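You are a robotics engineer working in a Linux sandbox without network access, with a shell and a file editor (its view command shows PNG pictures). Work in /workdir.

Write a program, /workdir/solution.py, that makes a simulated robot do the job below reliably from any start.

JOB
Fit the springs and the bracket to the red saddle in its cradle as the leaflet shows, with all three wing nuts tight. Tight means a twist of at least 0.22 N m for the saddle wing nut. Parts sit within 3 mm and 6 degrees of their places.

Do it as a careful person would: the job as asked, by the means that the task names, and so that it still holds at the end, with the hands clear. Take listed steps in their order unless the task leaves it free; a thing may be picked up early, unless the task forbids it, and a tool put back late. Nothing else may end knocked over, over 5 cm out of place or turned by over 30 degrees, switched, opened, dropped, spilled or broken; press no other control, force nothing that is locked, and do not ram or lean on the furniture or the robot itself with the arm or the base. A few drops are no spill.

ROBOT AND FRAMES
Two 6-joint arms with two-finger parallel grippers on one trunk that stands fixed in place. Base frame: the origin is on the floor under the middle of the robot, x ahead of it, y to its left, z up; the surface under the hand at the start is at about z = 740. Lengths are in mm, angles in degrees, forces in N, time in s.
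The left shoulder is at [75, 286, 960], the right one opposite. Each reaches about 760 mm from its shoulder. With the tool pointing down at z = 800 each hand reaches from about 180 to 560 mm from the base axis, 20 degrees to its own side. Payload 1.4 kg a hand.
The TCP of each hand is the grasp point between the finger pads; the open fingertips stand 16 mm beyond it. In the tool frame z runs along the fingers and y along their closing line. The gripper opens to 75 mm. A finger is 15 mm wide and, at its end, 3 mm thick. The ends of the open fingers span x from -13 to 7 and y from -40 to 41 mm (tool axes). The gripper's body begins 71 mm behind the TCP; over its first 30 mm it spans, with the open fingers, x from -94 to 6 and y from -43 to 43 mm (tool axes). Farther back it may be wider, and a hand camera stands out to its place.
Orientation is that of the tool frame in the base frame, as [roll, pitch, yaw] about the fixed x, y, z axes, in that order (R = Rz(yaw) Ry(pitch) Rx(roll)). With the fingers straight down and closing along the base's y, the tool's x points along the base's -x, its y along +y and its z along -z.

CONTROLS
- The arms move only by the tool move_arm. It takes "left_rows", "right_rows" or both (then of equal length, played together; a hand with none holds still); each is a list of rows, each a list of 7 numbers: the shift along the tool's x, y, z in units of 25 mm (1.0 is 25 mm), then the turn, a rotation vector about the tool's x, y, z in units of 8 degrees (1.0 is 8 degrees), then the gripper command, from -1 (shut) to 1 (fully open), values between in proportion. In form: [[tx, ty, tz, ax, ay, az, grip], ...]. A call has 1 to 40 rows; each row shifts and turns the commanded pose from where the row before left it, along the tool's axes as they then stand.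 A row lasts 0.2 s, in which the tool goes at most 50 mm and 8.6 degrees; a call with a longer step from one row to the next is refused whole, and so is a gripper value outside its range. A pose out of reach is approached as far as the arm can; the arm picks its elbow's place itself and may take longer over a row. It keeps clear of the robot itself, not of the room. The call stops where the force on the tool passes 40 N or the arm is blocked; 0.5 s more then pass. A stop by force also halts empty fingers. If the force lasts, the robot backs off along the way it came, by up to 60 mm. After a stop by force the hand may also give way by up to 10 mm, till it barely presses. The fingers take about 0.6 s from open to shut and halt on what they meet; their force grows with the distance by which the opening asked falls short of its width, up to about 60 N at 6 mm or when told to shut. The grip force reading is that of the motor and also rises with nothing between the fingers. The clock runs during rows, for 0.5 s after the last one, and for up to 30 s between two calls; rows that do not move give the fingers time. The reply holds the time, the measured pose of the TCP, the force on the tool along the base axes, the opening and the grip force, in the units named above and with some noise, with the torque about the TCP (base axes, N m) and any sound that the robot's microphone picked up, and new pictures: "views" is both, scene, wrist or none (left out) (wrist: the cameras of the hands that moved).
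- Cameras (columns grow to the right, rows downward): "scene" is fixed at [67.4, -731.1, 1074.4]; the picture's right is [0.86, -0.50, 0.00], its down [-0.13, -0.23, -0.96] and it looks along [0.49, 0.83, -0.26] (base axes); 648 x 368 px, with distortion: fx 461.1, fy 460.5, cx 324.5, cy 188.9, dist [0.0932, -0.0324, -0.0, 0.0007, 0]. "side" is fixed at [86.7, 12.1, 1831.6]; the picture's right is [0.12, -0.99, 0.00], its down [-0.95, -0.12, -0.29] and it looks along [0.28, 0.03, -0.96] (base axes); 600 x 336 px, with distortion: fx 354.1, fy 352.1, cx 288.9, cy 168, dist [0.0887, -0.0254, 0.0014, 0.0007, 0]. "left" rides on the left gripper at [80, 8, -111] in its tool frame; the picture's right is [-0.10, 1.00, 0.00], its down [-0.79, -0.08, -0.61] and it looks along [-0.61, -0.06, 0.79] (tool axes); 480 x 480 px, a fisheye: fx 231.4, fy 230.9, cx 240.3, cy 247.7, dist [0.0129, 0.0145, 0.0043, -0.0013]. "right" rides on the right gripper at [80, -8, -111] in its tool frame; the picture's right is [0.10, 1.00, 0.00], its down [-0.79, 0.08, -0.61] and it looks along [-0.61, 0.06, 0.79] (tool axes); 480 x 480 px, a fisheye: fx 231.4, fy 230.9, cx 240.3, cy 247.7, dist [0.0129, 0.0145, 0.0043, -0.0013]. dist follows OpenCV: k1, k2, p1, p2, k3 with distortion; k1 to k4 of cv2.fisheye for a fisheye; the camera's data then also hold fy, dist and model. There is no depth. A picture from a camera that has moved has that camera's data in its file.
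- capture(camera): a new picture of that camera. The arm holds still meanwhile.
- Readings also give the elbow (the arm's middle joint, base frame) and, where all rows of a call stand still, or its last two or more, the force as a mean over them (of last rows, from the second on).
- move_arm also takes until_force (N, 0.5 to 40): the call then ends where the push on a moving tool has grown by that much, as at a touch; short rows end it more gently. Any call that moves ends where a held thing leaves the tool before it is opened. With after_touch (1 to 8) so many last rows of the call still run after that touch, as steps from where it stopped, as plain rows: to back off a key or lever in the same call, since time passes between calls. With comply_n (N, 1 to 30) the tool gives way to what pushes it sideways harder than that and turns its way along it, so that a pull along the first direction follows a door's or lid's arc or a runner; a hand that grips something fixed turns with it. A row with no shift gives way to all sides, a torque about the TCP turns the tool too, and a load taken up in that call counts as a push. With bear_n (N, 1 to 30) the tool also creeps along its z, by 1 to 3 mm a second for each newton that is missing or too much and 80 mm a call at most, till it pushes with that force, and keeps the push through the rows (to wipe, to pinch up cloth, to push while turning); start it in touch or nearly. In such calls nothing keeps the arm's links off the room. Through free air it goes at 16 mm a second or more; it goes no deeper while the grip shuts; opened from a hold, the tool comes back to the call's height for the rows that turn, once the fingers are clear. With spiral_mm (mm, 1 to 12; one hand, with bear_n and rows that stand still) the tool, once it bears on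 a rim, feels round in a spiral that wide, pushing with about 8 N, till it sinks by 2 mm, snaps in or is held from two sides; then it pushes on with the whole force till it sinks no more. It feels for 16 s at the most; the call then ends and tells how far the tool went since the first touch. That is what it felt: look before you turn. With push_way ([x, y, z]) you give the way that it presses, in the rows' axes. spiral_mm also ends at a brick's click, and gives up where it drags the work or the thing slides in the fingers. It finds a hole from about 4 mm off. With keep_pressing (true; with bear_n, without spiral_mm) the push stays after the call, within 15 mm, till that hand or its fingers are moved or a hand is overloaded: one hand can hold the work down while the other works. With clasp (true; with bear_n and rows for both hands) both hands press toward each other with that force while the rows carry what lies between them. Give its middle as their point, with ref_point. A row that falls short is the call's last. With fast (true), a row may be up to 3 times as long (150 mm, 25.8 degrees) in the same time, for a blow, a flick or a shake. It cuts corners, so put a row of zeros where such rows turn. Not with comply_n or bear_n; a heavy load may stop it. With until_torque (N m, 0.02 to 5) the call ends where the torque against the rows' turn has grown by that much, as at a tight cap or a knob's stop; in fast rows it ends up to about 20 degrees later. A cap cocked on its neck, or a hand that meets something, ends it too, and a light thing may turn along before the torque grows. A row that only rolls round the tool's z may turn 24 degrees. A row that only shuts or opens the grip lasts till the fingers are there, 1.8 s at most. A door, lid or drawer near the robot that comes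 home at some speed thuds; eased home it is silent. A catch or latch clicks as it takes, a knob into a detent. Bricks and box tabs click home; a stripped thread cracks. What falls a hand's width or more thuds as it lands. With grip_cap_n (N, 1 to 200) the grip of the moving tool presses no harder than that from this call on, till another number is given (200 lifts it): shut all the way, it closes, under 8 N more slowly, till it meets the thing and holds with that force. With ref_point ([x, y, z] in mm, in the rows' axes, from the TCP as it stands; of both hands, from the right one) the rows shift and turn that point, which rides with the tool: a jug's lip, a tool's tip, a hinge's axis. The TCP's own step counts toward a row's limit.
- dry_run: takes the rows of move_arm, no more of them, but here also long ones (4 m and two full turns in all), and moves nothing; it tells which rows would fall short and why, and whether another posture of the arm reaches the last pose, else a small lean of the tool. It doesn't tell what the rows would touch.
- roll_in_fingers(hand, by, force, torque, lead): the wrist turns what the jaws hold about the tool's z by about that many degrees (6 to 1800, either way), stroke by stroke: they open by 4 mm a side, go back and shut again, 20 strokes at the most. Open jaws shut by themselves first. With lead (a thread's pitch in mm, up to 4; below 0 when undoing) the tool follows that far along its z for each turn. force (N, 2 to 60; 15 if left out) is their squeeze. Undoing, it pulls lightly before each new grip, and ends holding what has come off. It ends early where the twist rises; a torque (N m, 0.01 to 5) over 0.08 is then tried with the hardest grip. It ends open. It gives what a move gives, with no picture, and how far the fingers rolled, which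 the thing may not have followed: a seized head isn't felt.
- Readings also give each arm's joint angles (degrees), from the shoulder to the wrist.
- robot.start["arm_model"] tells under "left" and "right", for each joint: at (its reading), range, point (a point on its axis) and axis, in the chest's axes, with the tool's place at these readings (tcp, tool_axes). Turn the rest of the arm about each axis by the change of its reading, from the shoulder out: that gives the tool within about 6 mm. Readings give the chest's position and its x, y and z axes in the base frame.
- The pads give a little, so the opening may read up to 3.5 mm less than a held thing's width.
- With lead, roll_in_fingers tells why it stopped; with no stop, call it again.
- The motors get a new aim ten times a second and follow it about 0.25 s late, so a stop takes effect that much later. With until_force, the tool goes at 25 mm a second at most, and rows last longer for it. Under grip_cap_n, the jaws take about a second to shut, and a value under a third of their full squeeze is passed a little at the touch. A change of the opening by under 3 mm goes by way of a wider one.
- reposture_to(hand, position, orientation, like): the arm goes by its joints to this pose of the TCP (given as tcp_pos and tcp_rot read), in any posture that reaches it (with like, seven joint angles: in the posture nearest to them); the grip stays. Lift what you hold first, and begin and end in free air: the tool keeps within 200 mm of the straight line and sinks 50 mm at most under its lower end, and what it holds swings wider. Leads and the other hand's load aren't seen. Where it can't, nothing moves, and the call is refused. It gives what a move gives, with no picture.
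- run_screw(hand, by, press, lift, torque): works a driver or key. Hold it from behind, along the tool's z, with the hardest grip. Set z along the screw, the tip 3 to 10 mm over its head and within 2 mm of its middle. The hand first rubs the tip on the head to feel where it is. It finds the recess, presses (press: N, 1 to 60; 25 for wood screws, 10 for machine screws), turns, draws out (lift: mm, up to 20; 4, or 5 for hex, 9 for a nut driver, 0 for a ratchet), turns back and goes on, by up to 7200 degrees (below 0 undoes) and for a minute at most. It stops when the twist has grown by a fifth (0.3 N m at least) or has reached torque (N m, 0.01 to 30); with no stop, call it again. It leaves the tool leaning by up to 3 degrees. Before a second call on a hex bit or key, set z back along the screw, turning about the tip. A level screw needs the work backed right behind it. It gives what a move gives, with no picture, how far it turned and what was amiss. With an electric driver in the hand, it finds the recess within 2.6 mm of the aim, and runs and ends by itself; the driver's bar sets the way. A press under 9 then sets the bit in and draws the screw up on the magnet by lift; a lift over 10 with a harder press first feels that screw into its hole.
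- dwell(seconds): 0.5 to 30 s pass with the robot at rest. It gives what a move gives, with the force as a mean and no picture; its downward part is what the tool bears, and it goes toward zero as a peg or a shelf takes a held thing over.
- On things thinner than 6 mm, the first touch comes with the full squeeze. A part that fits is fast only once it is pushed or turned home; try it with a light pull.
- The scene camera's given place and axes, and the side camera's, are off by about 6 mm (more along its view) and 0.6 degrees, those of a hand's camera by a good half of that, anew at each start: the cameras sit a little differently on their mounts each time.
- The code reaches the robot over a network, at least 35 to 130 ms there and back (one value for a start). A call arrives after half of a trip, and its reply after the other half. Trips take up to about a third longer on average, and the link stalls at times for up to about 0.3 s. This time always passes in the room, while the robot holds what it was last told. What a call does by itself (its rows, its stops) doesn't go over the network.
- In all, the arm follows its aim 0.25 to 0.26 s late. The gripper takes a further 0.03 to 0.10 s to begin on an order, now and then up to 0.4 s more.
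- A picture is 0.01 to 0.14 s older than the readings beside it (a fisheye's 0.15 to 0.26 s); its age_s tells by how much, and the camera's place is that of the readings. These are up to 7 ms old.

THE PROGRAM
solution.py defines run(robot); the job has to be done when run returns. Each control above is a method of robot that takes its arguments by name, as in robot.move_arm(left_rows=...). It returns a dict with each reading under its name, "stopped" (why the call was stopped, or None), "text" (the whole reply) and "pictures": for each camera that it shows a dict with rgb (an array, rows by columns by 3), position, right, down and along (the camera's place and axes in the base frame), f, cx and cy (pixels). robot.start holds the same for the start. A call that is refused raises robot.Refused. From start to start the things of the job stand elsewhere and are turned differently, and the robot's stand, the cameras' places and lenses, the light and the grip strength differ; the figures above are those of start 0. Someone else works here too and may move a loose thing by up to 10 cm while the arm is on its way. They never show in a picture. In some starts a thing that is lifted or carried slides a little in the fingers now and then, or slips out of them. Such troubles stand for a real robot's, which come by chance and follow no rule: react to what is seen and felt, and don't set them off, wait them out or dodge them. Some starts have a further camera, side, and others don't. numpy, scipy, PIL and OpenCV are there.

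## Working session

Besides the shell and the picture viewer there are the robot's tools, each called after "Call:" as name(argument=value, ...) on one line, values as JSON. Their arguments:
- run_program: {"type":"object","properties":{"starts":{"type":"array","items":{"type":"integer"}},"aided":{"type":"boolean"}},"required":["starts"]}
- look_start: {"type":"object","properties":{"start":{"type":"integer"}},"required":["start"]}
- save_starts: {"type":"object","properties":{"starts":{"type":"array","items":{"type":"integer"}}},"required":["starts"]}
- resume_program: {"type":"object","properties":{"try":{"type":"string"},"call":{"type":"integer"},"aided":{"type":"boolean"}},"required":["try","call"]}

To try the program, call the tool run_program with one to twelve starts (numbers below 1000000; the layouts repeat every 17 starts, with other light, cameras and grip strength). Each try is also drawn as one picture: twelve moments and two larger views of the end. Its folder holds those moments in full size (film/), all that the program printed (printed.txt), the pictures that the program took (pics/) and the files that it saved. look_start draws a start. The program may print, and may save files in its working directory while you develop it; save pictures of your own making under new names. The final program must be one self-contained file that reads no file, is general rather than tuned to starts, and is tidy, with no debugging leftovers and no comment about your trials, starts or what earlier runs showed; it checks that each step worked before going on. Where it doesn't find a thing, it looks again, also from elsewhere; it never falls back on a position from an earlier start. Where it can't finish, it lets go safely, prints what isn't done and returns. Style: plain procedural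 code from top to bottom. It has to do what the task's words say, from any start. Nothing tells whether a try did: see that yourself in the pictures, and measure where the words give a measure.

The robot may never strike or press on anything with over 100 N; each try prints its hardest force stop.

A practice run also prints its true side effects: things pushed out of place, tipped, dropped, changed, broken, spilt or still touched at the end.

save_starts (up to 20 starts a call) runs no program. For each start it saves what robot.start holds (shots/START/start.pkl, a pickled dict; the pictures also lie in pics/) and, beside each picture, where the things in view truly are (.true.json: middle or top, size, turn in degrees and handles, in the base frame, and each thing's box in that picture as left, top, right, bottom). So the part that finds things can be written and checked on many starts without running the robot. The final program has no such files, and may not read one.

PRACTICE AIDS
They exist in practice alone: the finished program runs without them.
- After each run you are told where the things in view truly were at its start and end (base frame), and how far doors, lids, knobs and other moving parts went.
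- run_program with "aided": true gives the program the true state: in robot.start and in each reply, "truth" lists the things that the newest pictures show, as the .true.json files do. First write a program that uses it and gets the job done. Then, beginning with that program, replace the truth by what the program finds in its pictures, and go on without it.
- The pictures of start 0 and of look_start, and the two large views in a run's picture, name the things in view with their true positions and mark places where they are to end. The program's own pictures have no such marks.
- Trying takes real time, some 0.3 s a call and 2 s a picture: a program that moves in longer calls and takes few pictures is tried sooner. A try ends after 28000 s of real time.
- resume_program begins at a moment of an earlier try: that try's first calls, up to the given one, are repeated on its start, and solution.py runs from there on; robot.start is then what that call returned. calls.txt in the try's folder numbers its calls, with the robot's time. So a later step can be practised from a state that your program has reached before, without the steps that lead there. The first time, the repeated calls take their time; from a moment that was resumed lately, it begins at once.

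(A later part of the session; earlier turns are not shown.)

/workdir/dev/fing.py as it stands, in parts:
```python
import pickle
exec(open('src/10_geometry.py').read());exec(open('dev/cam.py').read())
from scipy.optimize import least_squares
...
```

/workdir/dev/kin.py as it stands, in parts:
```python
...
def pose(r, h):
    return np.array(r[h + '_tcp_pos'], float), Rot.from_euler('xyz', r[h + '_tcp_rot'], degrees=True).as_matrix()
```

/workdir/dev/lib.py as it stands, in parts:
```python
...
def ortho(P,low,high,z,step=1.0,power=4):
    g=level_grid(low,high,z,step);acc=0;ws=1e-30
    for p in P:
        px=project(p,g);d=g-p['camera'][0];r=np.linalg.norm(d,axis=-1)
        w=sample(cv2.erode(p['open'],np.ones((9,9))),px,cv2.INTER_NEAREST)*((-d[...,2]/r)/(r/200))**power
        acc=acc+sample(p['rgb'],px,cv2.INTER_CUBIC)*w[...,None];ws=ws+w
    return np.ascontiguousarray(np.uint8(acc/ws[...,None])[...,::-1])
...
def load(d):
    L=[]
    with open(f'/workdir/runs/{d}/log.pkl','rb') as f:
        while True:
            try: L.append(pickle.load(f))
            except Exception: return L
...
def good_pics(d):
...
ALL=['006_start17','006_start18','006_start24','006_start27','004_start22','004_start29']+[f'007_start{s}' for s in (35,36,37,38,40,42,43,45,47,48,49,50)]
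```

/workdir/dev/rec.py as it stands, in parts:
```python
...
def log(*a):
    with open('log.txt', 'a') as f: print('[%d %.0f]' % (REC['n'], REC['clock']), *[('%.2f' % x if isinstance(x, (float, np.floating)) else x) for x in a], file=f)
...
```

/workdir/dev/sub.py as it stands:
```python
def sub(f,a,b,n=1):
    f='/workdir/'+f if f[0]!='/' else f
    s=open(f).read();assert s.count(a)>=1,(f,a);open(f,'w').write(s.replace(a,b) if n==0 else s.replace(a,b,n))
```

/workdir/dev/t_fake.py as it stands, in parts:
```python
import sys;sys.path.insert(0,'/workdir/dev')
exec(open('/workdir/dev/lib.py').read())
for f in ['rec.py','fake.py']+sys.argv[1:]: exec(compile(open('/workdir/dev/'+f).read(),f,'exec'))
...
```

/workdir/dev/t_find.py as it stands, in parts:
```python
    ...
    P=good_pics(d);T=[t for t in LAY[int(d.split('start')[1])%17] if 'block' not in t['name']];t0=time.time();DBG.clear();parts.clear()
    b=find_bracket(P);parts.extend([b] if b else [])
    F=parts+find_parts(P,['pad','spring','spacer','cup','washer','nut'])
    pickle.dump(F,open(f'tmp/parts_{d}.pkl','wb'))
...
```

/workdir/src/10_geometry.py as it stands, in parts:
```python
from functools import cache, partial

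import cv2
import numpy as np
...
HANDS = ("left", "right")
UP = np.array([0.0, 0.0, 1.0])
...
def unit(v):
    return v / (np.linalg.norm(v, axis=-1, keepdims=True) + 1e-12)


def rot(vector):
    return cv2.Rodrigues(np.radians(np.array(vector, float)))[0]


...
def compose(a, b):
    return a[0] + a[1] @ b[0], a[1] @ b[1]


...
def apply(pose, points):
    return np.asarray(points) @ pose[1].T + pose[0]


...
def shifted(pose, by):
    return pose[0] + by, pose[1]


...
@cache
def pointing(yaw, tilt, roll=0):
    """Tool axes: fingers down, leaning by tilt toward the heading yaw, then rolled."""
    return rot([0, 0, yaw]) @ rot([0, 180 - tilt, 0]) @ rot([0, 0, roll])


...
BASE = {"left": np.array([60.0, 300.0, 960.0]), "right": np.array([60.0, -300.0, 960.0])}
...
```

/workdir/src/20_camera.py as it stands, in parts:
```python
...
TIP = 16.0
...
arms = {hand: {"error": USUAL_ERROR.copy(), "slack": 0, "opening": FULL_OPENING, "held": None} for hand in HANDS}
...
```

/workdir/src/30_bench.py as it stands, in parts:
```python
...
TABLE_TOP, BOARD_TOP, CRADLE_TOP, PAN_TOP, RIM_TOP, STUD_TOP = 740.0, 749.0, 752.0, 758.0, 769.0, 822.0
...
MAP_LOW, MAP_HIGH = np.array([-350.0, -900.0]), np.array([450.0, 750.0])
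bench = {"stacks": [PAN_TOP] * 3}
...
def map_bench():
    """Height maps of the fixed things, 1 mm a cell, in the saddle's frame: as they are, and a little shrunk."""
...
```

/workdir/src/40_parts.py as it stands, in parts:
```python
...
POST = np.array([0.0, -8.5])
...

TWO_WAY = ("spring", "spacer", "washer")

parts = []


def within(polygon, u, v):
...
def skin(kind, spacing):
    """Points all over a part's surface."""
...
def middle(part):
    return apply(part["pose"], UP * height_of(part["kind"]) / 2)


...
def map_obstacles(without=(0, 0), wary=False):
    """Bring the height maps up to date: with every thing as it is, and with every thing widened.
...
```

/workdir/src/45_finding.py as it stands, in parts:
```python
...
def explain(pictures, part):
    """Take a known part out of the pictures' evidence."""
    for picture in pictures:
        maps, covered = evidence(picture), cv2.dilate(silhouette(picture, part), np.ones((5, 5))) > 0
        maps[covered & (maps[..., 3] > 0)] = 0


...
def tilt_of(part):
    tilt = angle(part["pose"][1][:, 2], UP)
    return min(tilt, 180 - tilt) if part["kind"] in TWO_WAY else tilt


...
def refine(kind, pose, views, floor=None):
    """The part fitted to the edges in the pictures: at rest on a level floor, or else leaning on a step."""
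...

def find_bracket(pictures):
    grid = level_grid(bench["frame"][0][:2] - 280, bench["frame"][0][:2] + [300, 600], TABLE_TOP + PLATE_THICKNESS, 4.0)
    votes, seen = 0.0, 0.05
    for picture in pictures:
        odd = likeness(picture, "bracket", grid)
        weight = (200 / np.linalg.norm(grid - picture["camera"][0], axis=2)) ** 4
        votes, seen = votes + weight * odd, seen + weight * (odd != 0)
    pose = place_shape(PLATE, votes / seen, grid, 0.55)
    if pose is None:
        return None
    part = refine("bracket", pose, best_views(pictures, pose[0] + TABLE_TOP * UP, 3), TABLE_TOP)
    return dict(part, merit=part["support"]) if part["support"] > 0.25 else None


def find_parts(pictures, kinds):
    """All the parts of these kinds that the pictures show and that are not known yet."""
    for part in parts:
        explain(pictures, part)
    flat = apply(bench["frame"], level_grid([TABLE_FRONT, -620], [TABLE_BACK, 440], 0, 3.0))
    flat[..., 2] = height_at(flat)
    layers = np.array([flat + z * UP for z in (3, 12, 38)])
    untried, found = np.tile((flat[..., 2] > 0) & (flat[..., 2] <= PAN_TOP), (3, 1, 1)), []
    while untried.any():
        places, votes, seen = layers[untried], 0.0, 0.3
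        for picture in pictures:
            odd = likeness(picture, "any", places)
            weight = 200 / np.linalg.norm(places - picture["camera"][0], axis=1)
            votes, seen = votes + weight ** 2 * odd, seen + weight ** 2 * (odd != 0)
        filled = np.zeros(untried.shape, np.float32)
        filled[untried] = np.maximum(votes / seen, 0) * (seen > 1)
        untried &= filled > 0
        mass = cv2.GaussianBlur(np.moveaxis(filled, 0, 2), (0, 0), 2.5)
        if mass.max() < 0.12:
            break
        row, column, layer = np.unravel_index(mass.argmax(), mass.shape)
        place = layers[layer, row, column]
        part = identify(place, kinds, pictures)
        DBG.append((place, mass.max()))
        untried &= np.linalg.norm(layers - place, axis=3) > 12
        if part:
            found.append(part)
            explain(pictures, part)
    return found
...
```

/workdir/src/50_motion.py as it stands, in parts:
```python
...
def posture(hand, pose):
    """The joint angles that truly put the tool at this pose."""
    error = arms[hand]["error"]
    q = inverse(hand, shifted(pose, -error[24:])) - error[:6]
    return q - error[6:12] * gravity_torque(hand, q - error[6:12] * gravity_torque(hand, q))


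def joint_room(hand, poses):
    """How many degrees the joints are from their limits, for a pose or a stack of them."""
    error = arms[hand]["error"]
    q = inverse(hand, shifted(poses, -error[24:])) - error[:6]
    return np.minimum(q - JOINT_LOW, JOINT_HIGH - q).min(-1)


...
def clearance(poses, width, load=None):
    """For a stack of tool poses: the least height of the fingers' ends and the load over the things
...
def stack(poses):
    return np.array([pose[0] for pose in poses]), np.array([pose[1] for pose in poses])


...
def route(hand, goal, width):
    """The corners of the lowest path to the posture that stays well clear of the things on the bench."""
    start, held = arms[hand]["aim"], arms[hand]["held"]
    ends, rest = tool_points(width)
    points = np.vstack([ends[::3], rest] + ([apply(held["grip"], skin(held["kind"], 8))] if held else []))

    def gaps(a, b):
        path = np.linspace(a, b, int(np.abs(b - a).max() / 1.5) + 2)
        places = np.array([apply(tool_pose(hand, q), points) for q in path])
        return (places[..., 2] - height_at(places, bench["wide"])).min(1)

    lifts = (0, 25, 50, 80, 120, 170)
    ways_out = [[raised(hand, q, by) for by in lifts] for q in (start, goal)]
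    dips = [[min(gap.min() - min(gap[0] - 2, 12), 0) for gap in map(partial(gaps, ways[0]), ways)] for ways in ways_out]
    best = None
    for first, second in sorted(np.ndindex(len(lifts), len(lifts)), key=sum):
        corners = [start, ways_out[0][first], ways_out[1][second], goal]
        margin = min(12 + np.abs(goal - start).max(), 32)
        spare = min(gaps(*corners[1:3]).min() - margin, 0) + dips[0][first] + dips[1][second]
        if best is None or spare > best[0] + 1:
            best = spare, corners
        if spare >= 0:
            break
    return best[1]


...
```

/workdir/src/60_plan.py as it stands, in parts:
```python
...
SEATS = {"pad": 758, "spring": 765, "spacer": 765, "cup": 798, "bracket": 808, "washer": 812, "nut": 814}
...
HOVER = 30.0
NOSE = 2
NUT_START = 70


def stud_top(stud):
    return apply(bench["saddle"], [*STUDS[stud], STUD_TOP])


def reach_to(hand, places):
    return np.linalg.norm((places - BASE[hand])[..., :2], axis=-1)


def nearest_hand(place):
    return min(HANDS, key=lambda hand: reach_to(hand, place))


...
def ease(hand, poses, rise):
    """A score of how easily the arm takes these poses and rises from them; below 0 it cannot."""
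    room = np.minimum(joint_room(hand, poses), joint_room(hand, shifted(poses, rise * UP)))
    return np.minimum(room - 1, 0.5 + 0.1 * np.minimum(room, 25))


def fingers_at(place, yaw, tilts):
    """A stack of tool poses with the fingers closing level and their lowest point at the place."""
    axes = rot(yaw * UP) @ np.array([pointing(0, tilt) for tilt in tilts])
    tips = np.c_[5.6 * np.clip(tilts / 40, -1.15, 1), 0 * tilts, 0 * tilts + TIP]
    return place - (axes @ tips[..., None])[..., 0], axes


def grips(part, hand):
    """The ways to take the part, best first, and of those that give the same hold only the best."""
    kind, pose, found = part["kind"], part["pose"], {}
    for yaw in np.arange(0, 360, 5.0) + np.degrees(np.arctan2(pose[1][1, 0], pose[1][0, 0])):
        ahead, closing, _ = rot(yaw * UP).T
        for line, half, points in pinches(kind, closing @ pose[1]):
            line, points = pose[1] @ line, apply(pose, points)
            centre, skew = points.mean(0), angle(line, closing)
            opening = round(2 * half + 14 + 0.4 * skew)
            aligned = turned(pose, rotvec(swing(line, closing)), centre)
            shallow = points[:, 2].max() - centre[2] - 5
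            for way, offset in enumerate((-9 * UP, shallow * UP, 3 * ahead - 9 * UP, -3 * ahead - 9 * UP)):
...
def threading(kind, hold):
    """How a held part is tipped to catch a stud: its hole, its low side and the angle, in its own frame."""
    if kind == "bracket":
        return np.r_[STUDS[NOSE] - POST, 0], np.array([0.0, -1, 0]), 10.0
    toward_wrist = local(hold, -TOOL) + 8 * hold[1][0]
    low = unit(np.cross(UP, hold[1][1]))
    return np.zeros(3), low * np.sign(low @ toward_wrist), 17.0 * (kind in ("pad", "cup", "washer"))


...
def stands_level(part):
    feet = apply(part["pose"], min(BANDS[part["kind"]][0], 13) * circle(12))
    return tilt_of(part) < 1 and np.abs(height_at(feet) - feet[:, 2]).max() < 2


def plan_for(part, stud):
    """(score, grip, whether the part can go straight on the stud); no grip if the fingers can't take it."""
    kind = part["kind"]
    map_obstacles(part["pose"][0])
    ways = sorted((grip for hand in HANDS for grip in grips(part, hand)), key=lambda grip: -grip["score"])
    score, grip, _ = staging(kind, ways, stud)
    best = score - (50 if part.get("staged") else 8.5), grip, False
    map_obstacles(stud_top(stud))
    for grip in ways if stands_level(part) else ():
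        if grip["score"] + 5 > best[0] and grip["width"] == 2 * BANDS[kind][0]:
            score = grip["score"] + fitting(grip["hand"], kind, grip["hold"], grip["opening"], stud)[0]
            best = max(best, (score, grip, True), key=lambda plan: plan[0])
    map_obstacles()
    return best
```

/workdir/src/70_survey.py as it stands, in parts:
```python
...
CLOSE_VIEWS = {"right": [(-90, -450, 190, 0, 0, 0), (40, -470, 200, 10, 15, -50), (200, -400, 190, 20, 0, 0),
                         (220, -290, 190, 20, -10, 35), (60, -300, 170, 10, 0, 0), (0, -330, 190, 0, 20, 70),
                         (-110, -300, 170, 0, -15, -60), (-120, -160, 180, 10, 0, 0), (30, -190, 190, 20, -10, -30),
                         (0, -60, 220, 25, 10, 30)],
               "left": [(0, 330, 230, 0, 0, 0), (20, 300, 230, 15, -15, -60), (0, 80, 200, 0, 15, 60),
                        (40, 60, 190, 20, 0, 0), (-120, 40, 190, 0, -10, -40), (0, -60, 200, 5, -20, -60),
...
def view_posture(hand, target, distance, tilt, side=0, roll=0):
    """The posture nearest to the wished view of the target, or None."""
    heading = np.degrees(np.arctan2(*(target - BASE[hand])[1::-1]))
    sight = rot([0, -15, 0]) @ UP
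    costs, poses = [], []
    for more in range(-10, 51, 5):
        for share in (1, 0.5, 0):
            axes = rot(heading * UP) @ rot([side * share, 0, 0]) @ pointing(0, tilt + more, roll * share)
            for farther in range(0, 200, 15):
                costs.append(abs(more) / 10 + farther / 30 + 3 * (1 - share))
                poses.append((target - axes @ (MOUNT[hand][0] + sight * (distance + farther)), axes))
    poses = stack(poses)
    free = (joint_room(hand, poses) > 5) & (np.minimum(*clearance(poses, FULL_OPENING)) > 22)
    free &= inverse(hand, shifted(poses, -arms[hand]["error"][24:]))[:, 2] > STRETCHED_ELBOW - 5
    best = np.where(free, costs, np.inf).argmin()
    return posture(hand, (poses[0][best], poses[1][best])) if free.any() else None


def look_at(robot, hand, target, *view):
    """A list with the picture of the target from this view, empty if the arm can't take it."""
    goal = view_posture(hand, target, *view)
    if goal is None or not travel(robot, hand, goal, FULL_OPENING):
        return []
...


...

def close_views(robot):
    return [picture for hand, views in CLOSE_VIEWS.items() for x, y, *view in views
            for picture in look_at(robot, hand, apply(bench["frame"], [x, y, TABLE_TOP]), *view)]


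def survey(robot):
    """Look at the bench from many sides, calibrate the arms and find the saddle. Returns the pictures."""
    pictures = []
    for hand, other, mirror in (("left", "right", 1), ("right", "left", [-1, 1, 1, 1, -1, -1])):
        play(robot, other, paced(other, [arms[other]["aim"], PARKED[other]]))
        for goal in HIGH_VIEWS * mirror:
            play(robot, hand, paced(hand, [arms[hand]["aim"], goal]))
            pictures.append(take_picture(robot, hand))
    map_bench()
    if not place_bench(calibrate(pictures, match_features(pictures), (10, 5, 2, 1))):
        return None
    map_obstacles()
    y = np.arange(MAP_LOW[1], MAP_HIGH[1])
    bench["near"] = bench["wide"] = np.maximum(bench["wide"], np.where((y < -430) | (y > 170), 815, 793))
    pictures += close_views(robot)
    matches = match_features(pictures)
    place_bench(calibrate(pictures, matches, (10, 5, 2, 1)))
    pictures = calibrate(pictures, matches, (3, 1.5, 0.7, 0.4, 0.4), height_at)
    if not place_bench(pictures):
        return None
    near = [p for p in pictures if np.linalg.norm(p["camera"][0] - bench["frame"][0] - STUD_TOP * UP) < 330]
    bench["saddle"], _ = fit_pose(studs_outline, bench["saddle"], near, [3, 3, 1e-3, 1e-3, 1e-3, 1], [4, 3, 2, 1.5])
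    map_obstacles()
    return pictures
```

```bash
cd /workdir && python - <<'EOF'
import sys;sys.path.insert(0,'dev')
from sub import sub
sub('src/50_motion.py','held["grip"]','held["hold"]')
f='src/70_survey.py'
sub(f,'''    map_obstacles()
    y = np.arange(MAP_LOW[1], MAP_HIGH[1])
    bench["near"] = bench["wide"] = np.maximum(bench["wide"], np.where((y < -430) | (y > 170), 815, 793))
''','')
sub(f,'''def close_views(robot):
    return [picture for hand, views in CLOSE_VIEWS.items() for x, y, *view in views
            for picture in look_at(robot, hand, apply(bench["frame"], [x, y, TABLE_TOP]), *view)]
''','''def close_views(robot, offset=0):
    map_obstacles(wary=True)
    return [picture for hand, views in CLOSE_VIEWS.items() for x, y, *view in views
            for picture in look_at(robot, hand, apply(bench["frame"], [x + offset, y + offset, TABLE_TOP]), *view)]
''')
sub(f,'''[4, 3, 2, 1.5])
    map_obstacles()
    return pictures
''','''[4, 3, 2, 1.5])
    return pictures


def forget(part):
    parts[:] = [other for other in parts if other is not part]


def note_parts(pictures, place=None):
    """Add the parts that the pictures show, round the place or anywhere, to those that are known."""
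    if not any(part["kind"] == "bracket" for part in parts):
        parts.extend(find_bracket(pictures))
    for part in parts:
        if part["kind"] == "bracket" or "stud" in part:
            explain(pictures, part)
    for part in find_parts(pictures, [kind for kind in COUNTS if kind != "bracket" and still_needed(kind)], place):
        part["checked"] = place is not None and np.linalg.norm((middle(part) - place)[:2]) < 40
        same = [other for other in parts if "stud" not in other and np.linalg.norm(middle(other) - middle(part)) < 16]
        if part["checked"] or all(part["support"] > other["support"] for other in same):
            for other in same:
                forget(other)
            parts.append(part)
            log('  found', part['kind'], middle(part), 'tilt', tilt_of(part), 'sup', part['support'], 'area', part['area'], 'rough', 1000 * part['rough'])
    map_obstacles()


def look_closely(robot, place):
    """Look at a place from several sides and note the parts round it."""
    log('LOOK', place)
    map_obstacles(wary=True)
    place = np.r_[place[:2], BOARD_TOP]
    pictures = [picture for view in ((150, 5, 20, 50), (140, 0, 0, 0), (150, 30, 0, 0), (150, 5, -20, -50))
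                for picture in look_at(robot, nearest_hand(place), place, *view)]
    note_parts(pictures, place)


def look_again(robot, part):
    forget(part)
    look_closely(robot, middle(part))


def still_needed(kind):
    return COUNTS[kind] - sum(part["kind"] == kind and "stud" in part for part in parts)


def loose_parts(kind):
    """As many loose parts of this kind as are still needed, the most clearly seen first."""
    found = [part for part in parts if part["kind"] == kind and "stud" not in part]
    return sorted(found, key=lambda part: -part["support"])[:still_needed(kind)]


def doubtful(part):
    unsure_kind = part["kind"] in ("spring", "spacer") and 0.011 < part["rough"] < 0.022
    return not part["checked"] and (unsure_kind or part["support"] < 0.33 or not stands_level(part))
''')
f='src/45_finding.py'
sub(f,'''def find_bracket(pictures):
''','''def find_bracket(pictures):
    """A list with the bracket, empty if the pictures don't show it."""
''')
sub(f,'''    if pose is None:
        return None
    part = refine("bracket"''','''    if pose is None:
        return []
    part = refine("bracket"''')
sub(f,'''    return dict(part, merit=part["support"]) if part["support"] > 0.25 else None''','''    return [dict(part, checked=True)] if part["support"] > 0.25 else []''')
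sub(f,'''    votes, seen = 0.0, 0.05
''','''    votes, seen = np.zeros(grid.shape[:2]), 0.05
''')
sub(f,'''def find_parts(pictures, kinds):
    """All the parts of these kinds that the pictures show and that are not known yet."""
    for part in parts:
        explain(pictures, part)
''','''def find_parts(pictures, kinds, near=None):
    """All the parts of these kinds that the pictures show, anywhere or near a place."""
''')
sub(f,'''    while untried.any():
''','''    if near is not None:
        untried &= np.linalg.norm((flat - near)[..., :2], axis=2) < 130
    while untried.any():
''')
sub('src/40_parts.py','''TWO_WAY = ("spring", "spacer", "washer")

parts = []''','''TWO_WAY = ("spring", "spacer", "washer")
COUNTS = {"pad": 3, "spring": 2, "spacer": 1, "cup": 2, "bracket": 1, "washer": 3, "nut": 3}

# The known parts, each with its kind and pose; one that is fitted also names its stud.
parts = []''')
f='src/60_plan.py'
sub(f,'def plan_for(part, stud):','def plan_for(part, stud, detour):')
sub(f,'''no grip if the fingers can't take it."""''','''no grip if the fingers can't take it.
    detour is the cost of setting the part down on the way."""''')
sub(f,'score - (50 if part.get("staged") else 8.5)','score - detour')
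sub(f,'np.array([0.0, -1, 0]), 10.0','np.array([0.0, -1, 0]), 14.0')
open('src/60_plan.py','a').write('''def raking(part):
    """(hand, tool's pose, direction) for dragging a part with the shut fingertips on its top, or None."""
    map_obstacles(part["pose"][0])
    hand = nearest_hand(middle(part))
    top = np.r_[middle(part)[:2], apply(part["pose"], skin(part["kind"], 5))[:, 2].max()]
    if part["kind"] == "nut":
        top[2] = middle(part)[2]
    choices = np.array(list(product(range(-60, 61, 10), range(10, 76, 5), range(-90, 91, 30), range(0, 13, 3))))
    heading, beyond = rot(heading_to(hand, top) * UP), choices[:, 3:]
    axes = heading @ np.array([pointing(*choice[:3]) for choice in choices])
    ahead = unit(axes[:, :, 2] * [1, 1, 0])
    lowest = TIP * axes[:, :, 2] - 6 * np.tanh(5 * axes[:, 2:, 0]) * axes[:, :, 0]
    poses, score = (top + beyond * ahead - lowest, axes), np.inf
    for drag in (0, RAKE / 2, RAKE):
        dragged = shifted(poses, -drag * ahead - 4 * UP)
        easy, (ends, rest) = ease(hand, dragged, HOVER), clearance(dragged, 0)
        score = np.minimum(score, np.where((easy > 0) & (ends > -3) & (rest > 3), easy + 0.1 * np.minimum(rest, 20), -np.inf))
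    best = (score + 0.3 * beyond[:, 0] - 0.02 * np.abs(choices[:, 0])).argmax()
    map_obstacles()
    return (hand, (poses[0][best], axes[best]), -ahead[best]) if np.isfinite(score[best]) else None


def over_nut(place, yaw, tilt):
    """The tool's pose with the fingers round a nut whose underside is at the place."""
    positions, axes = fingers_at(place + 3 * UP, yaw, np.array([tilt]))
    return positions[0], axes[0]


def wrenching(stud):
    """(hand, tilt, least yaw, greatest yaw) with which the nut on this stud is turned in the longest strokes."""
    place, best = stud_top(stud), (-np.inf,)
    map_obstacles(place)
    for hand, tilt in product(HANDS, range(10, 56, 5)):
        yaws = heading_to(hand, place) + np.arange(-180, 181, 5)
        poses = stack([over_nut(np.r_[place[:2], SEATS["nut"]], yaw, tilt) for yaw in yaws])
        easy, rest = ease(hand, poses, HOVER + 8), clearance(poses, NUT_OPENING)[1]
        score = np.where((easy > 0) & (rest > 3), easy + 0.1 * np.minimum(rest, 20), -np.inf)
        for stroke in (90, 180):
            worst = np.lib.stride_tricks.sliding_window_view(score, stroke // 5 + 1).min(1)
            least = yaws[worst.argmax()]
            best = max(best, (worst.max() + stroke / 60 - 0.03 * abs(tilt - 15), hand, tilt, least, least + stroke))
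    map_obstacles()
    return best[1:] if np.isfinite(best[0]) else None


''')
sub(f,'''def nearest_hand(place):''','''def heading_to(hand, place):
    return np.degrees(np.arctan2(*(place - BASE[hand])[1::-1]))


def nearest_hand(place):''')
sub(f,'''NOSE = 2
NUT_START = 70
''','''NOSE = 2
NUT_START, NUT_OPENING, PITCH = 70, 62, 1.25
RAKE = 55
''')
sub('src/70_survey.py','heading = np.degrees(np.arctan2(*(target - BASE[hand])[1::-1]))','heading = heading_to(hand, target)')
sub('src/10_geometry.py','from functools import cache, partial\n','from functools import cache, partial\nfrom itertools import product\n')
sub('src/10_geometry.py','''@cache
def pointing''','''def yaw_of(pose):
    return np.degrees(np.arctan2(pose[1][1, 0], pose[1][0, 0]))


@cache
def pointing''')
sub(f,'np.degrees(np.arctan2(pose[1][1, 0], pose[1][0, 0]))','yaw_of(pose)')
sub('dev/t_find.py',"b=find_bracket(P);parts.extend([b] if b else [])\n    F=parts+find_parts(P,['pad','spring','spacer','cup','washer','nut'])","note_parts(P);F=list(parts)")
open('dev/lib.py','a').write("def log(*a): pass\n")
EOF
cat > tmp/t.py <<'EOF'
import sys;sys.path.insert(0,'dev')
from lib import *
for d in ALL:
    c=pickle.load(open(f'tmp/good_{d}.pkl','rb'));bench.update(frame=c['frame'],saddle=c['saddle']);map_bench()
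    for h in HANDS: arms[h]['error']=c['error'][h]
    parts[:]=pickle.load(open(f'tmp/parts_{d}.pkl','rb'));o=[]
    for p in list(parts):
        r=reach_to(nearest_hand(middle(p)),middle(p))
        if r>700:
            t0=time.time();k=raking(p);o.append('%s r%.0f %s'%(p['kind'],r,k and (posture(k[0],k[1]).round(),round((apply(k[1],[0,0,TIP])-middle(p))@-k[2]))))
    parts[:]=[dict(kind='bracket',pose=compose(bench['saddle'],(np.r_[POST,808],np.eye(3))))]+[dict(kind='nut',pose=(stud_top(s)-8*UP,np.eye(3))) for s in range(3)]
    t0=time.time();W=[wrenching(s) for s in range(3)]
    print(d[4:],' | '.join('%s r%.0f t%d %.0f..%.0f room %.0f'%(w[0][0],reach_to(w[0],stud_top(s)),w[1],w[2]-heading_to(w[0],stud_top(s)),w[3]-heading_to(w[0],stud_top(s)),joint_room(w[0],stack([over_nut(stud_top(s),y,w[1]) for y in np.linspace(*w[2:],30)])).min()) if w else 'NONE' for s,w in enumerate(W)),*o)
EOF
python tmp/t.py
```

```text
start17 l r466 t15 -90..90 room 17 | l r351 t15 -90..90 room 25 | l r467 t15 -90..90 room 17
start18 l r522 t25 -60..30 room 32 | l r409 t15 -85..95 room 26 | r r554 t30 -45..45 room 32 nut r712 (array([ 13.,  83.,  37.,   6., -17., -75.]), 14)
start24 l r411 t15 -90..90 room 25 | l r295 t15 -90..90 room 25 | l r397 t15 -90..90 room 25
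start27 l r360 t15 -95..85 room 25 | l r244 t15 -95..85 room 25 | l r354 t15 -95..85 room 26
start22 l r466 t15 -90..90 room 26 | l r351 t15 -90..90 room 26 | l r467 t15 -90..90 room 25
start29 l r550 t25 -50..40 room 31 | l r444 t15 -90..90 room 26 | r r503 t15 -90..90 room 18 pad r726 (array([  2.,  84.,  33.,   8., -26., -81.]), 14) spacer r716 (array([  3.,  74.,  52.,  -6.,   4., -89.]), 12)
start35 l r522 t25 -60..30 room 32 | l r409 t15 -85..95 room 26 | l r536 t30 -35..55 room 36 spring r700 (array([ 5., 77., 44.,  8., -4., 84.]), 12) nut r715 (array([ 13.,  84.,  35.,   7., -17., -75.]), 14)
start36 l r532 t25 -45..45 room 32 | l r422 t15 -90..90 room 25 | r r527 t15 -45..45 room 32
start37 l r466 t15 -90..90 room 25 | l r350 t15 -90..90 room 25 | l r467 t15 -90..90 room 25
start38 l r466 t15 -90..90 room 17 | l r350 t15 -90..90 room 26 | l r467 t15 -90..90 room 17
start40 l r464 t15 -90..90 room 25 | l r349 t15 -90..90 room 25 | l r466 t15 -90..90 room 26
start42 l r466 t15 -90..90 room 25 | l r350 t15 -90..90 room 26 | l r467 t15 -90..90 room 25 pad r708 None
start43 l r471 t15 -90..90 room 22 | l r359 t15 -90..90 room 25 | l r493 t15 -90..90 room 16
start45 l r465 t15 -90..90 room 22 | l r350 t15 -95..85 room 25 | l r466 t15 -90..90 room 22
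start47 l r520 t30 -55..35 room 31 | l r407 t15 -90..90 room 25 | r r555 t30 -45..45 room 31
start48 l r412 t15 -95..85 room 25 | l r296 t15 -95..85 room 25 | l r398 t15 -95..85 room 26
start49 l r462 t15 -90..90 room 23 | l r347 t15 -85..95 room 25 | l r464 t15 -90..90 room 23
start50 l r473 t15 -90..90 room 23 | l r360 t15 -90..90 room 26 | l r494 t15 -90..90 room 17 spring r710 (array([  9.,  75.,  56., -20., -15.,  54.]), 13)
```

```bash
cd /workdir && rm -f tmp/a.png && cat > tmp/t.py <<'EOF'
import sys;sys.path.insert(0,'dev')
from lib import *
d='007_start42'
P=good_pics(d);parts[:]=pickle.load(open(f'tmp/parts_{d}.pkl','rb'))
part=[p for p in parts if abs(p['pose'][0][0]-734)<3][0]
map_obstacles(part["pose"][0]);hand='right'
top = np.r_[middle(part)[:2], apply(part["pose"], skin(part["kind"], 5))[:, 2].max()]
choices = np.array(list(product(range(-60, 61, 10), range(10, 76, 5), range(-90, 91, 15), [3])))
heading, beyond = rot(heading_to(hand, top) * UP), choices[:, 3:]
axes = heading @ np.array([pointing(*choice[:3]) for choice in choices])
ahead = unit(axes[:, :, 2] * [1, 1, 0])
lowest = TIP * axes[:, :, 2] - 6 * np.tanh(5 * axes[:, 2:, 0]) * axes[:, :, 0]
poses=(top + beyond * ahead - lowest, axes);R=[]
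for drag in (0, RAKE / 2, RAKE):
    dragged = shifted(poses, -drag * ahead - 4 * UP)
    R+=[ease(hand, dragged, HOVER),*clearance(dragged, 0)]
R=np.array(R).T;ok=np.flatnonzero(R[:,0]>0)
for i in ok[np.argsort(-R[ok][:,[1,2,4,5,7,8]].min(1))[:12]]: print(choices[i],R[i].round())
print([(p['kind'],middle(p).round()) for p in parts if np.linalg.norm(middle(p)-top)<250])
cv2.imwrite('tmp/a.png',ortho(P,top[:2]-[250,200],top[:2]+[50,200],745,.6)[::-1,::-1])
EOF
python tmp/t.py
```

```text
[ 30  50 -75   3] [ 2.  7.  4.  2.  7. 10.  2.  7. 16.]
[10 55 60  3] [ 2.  7.  1.  3.  7.  5.  3.  7. 11.]
[ 0 50 75  3] [ 2.  7. -2.  3.  7. 16.  3.  7. 14.]
[ 30  55 -75   3] [ 2.  6. -2.  2.  6.  0.  2.  6.  3.]
[ 30  50 -60   3] [ 2.  7. -4.  3.  7. -4.  3.  7. 20.]
[ 0 55 90  3] [ 3.  7. -4.  3.  7.  7.  3.  7.  3.]
[ 30  45 -90   3] [ 0.  7. -5. -1.  7. 23. -3.  7.  1.]
[10 55 75  3] [ 2.  6. -1.  3.  6. -6.  3.  6.  3.]
[ 20  55 -45   3] [ 3.  7. -6.  3.  7.  4.  3.  7.  9.]
[10 55 45  3] [ 1.  7.  4.  3.  7.  4.  3.  7. -6.]
[ 20  50 -60   3] [ 2.  7. -7.  3.  7.  7.  3.  7. 20.]
[ 20  55 -15   3] [ 1.  9. -7.  3.  9. -7.  3.  9. -7.]
[('pad', array([552., -79., 755.])), ('pad', array([734., -83., 746.])), ('spacer', array([631., -63., 770.])), ('spring', array([ 694., -226.,  760.])), ('washer', array([ 498., -157.,  750.])), ('nut', array([ 571., -155.,  760.]))]
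```

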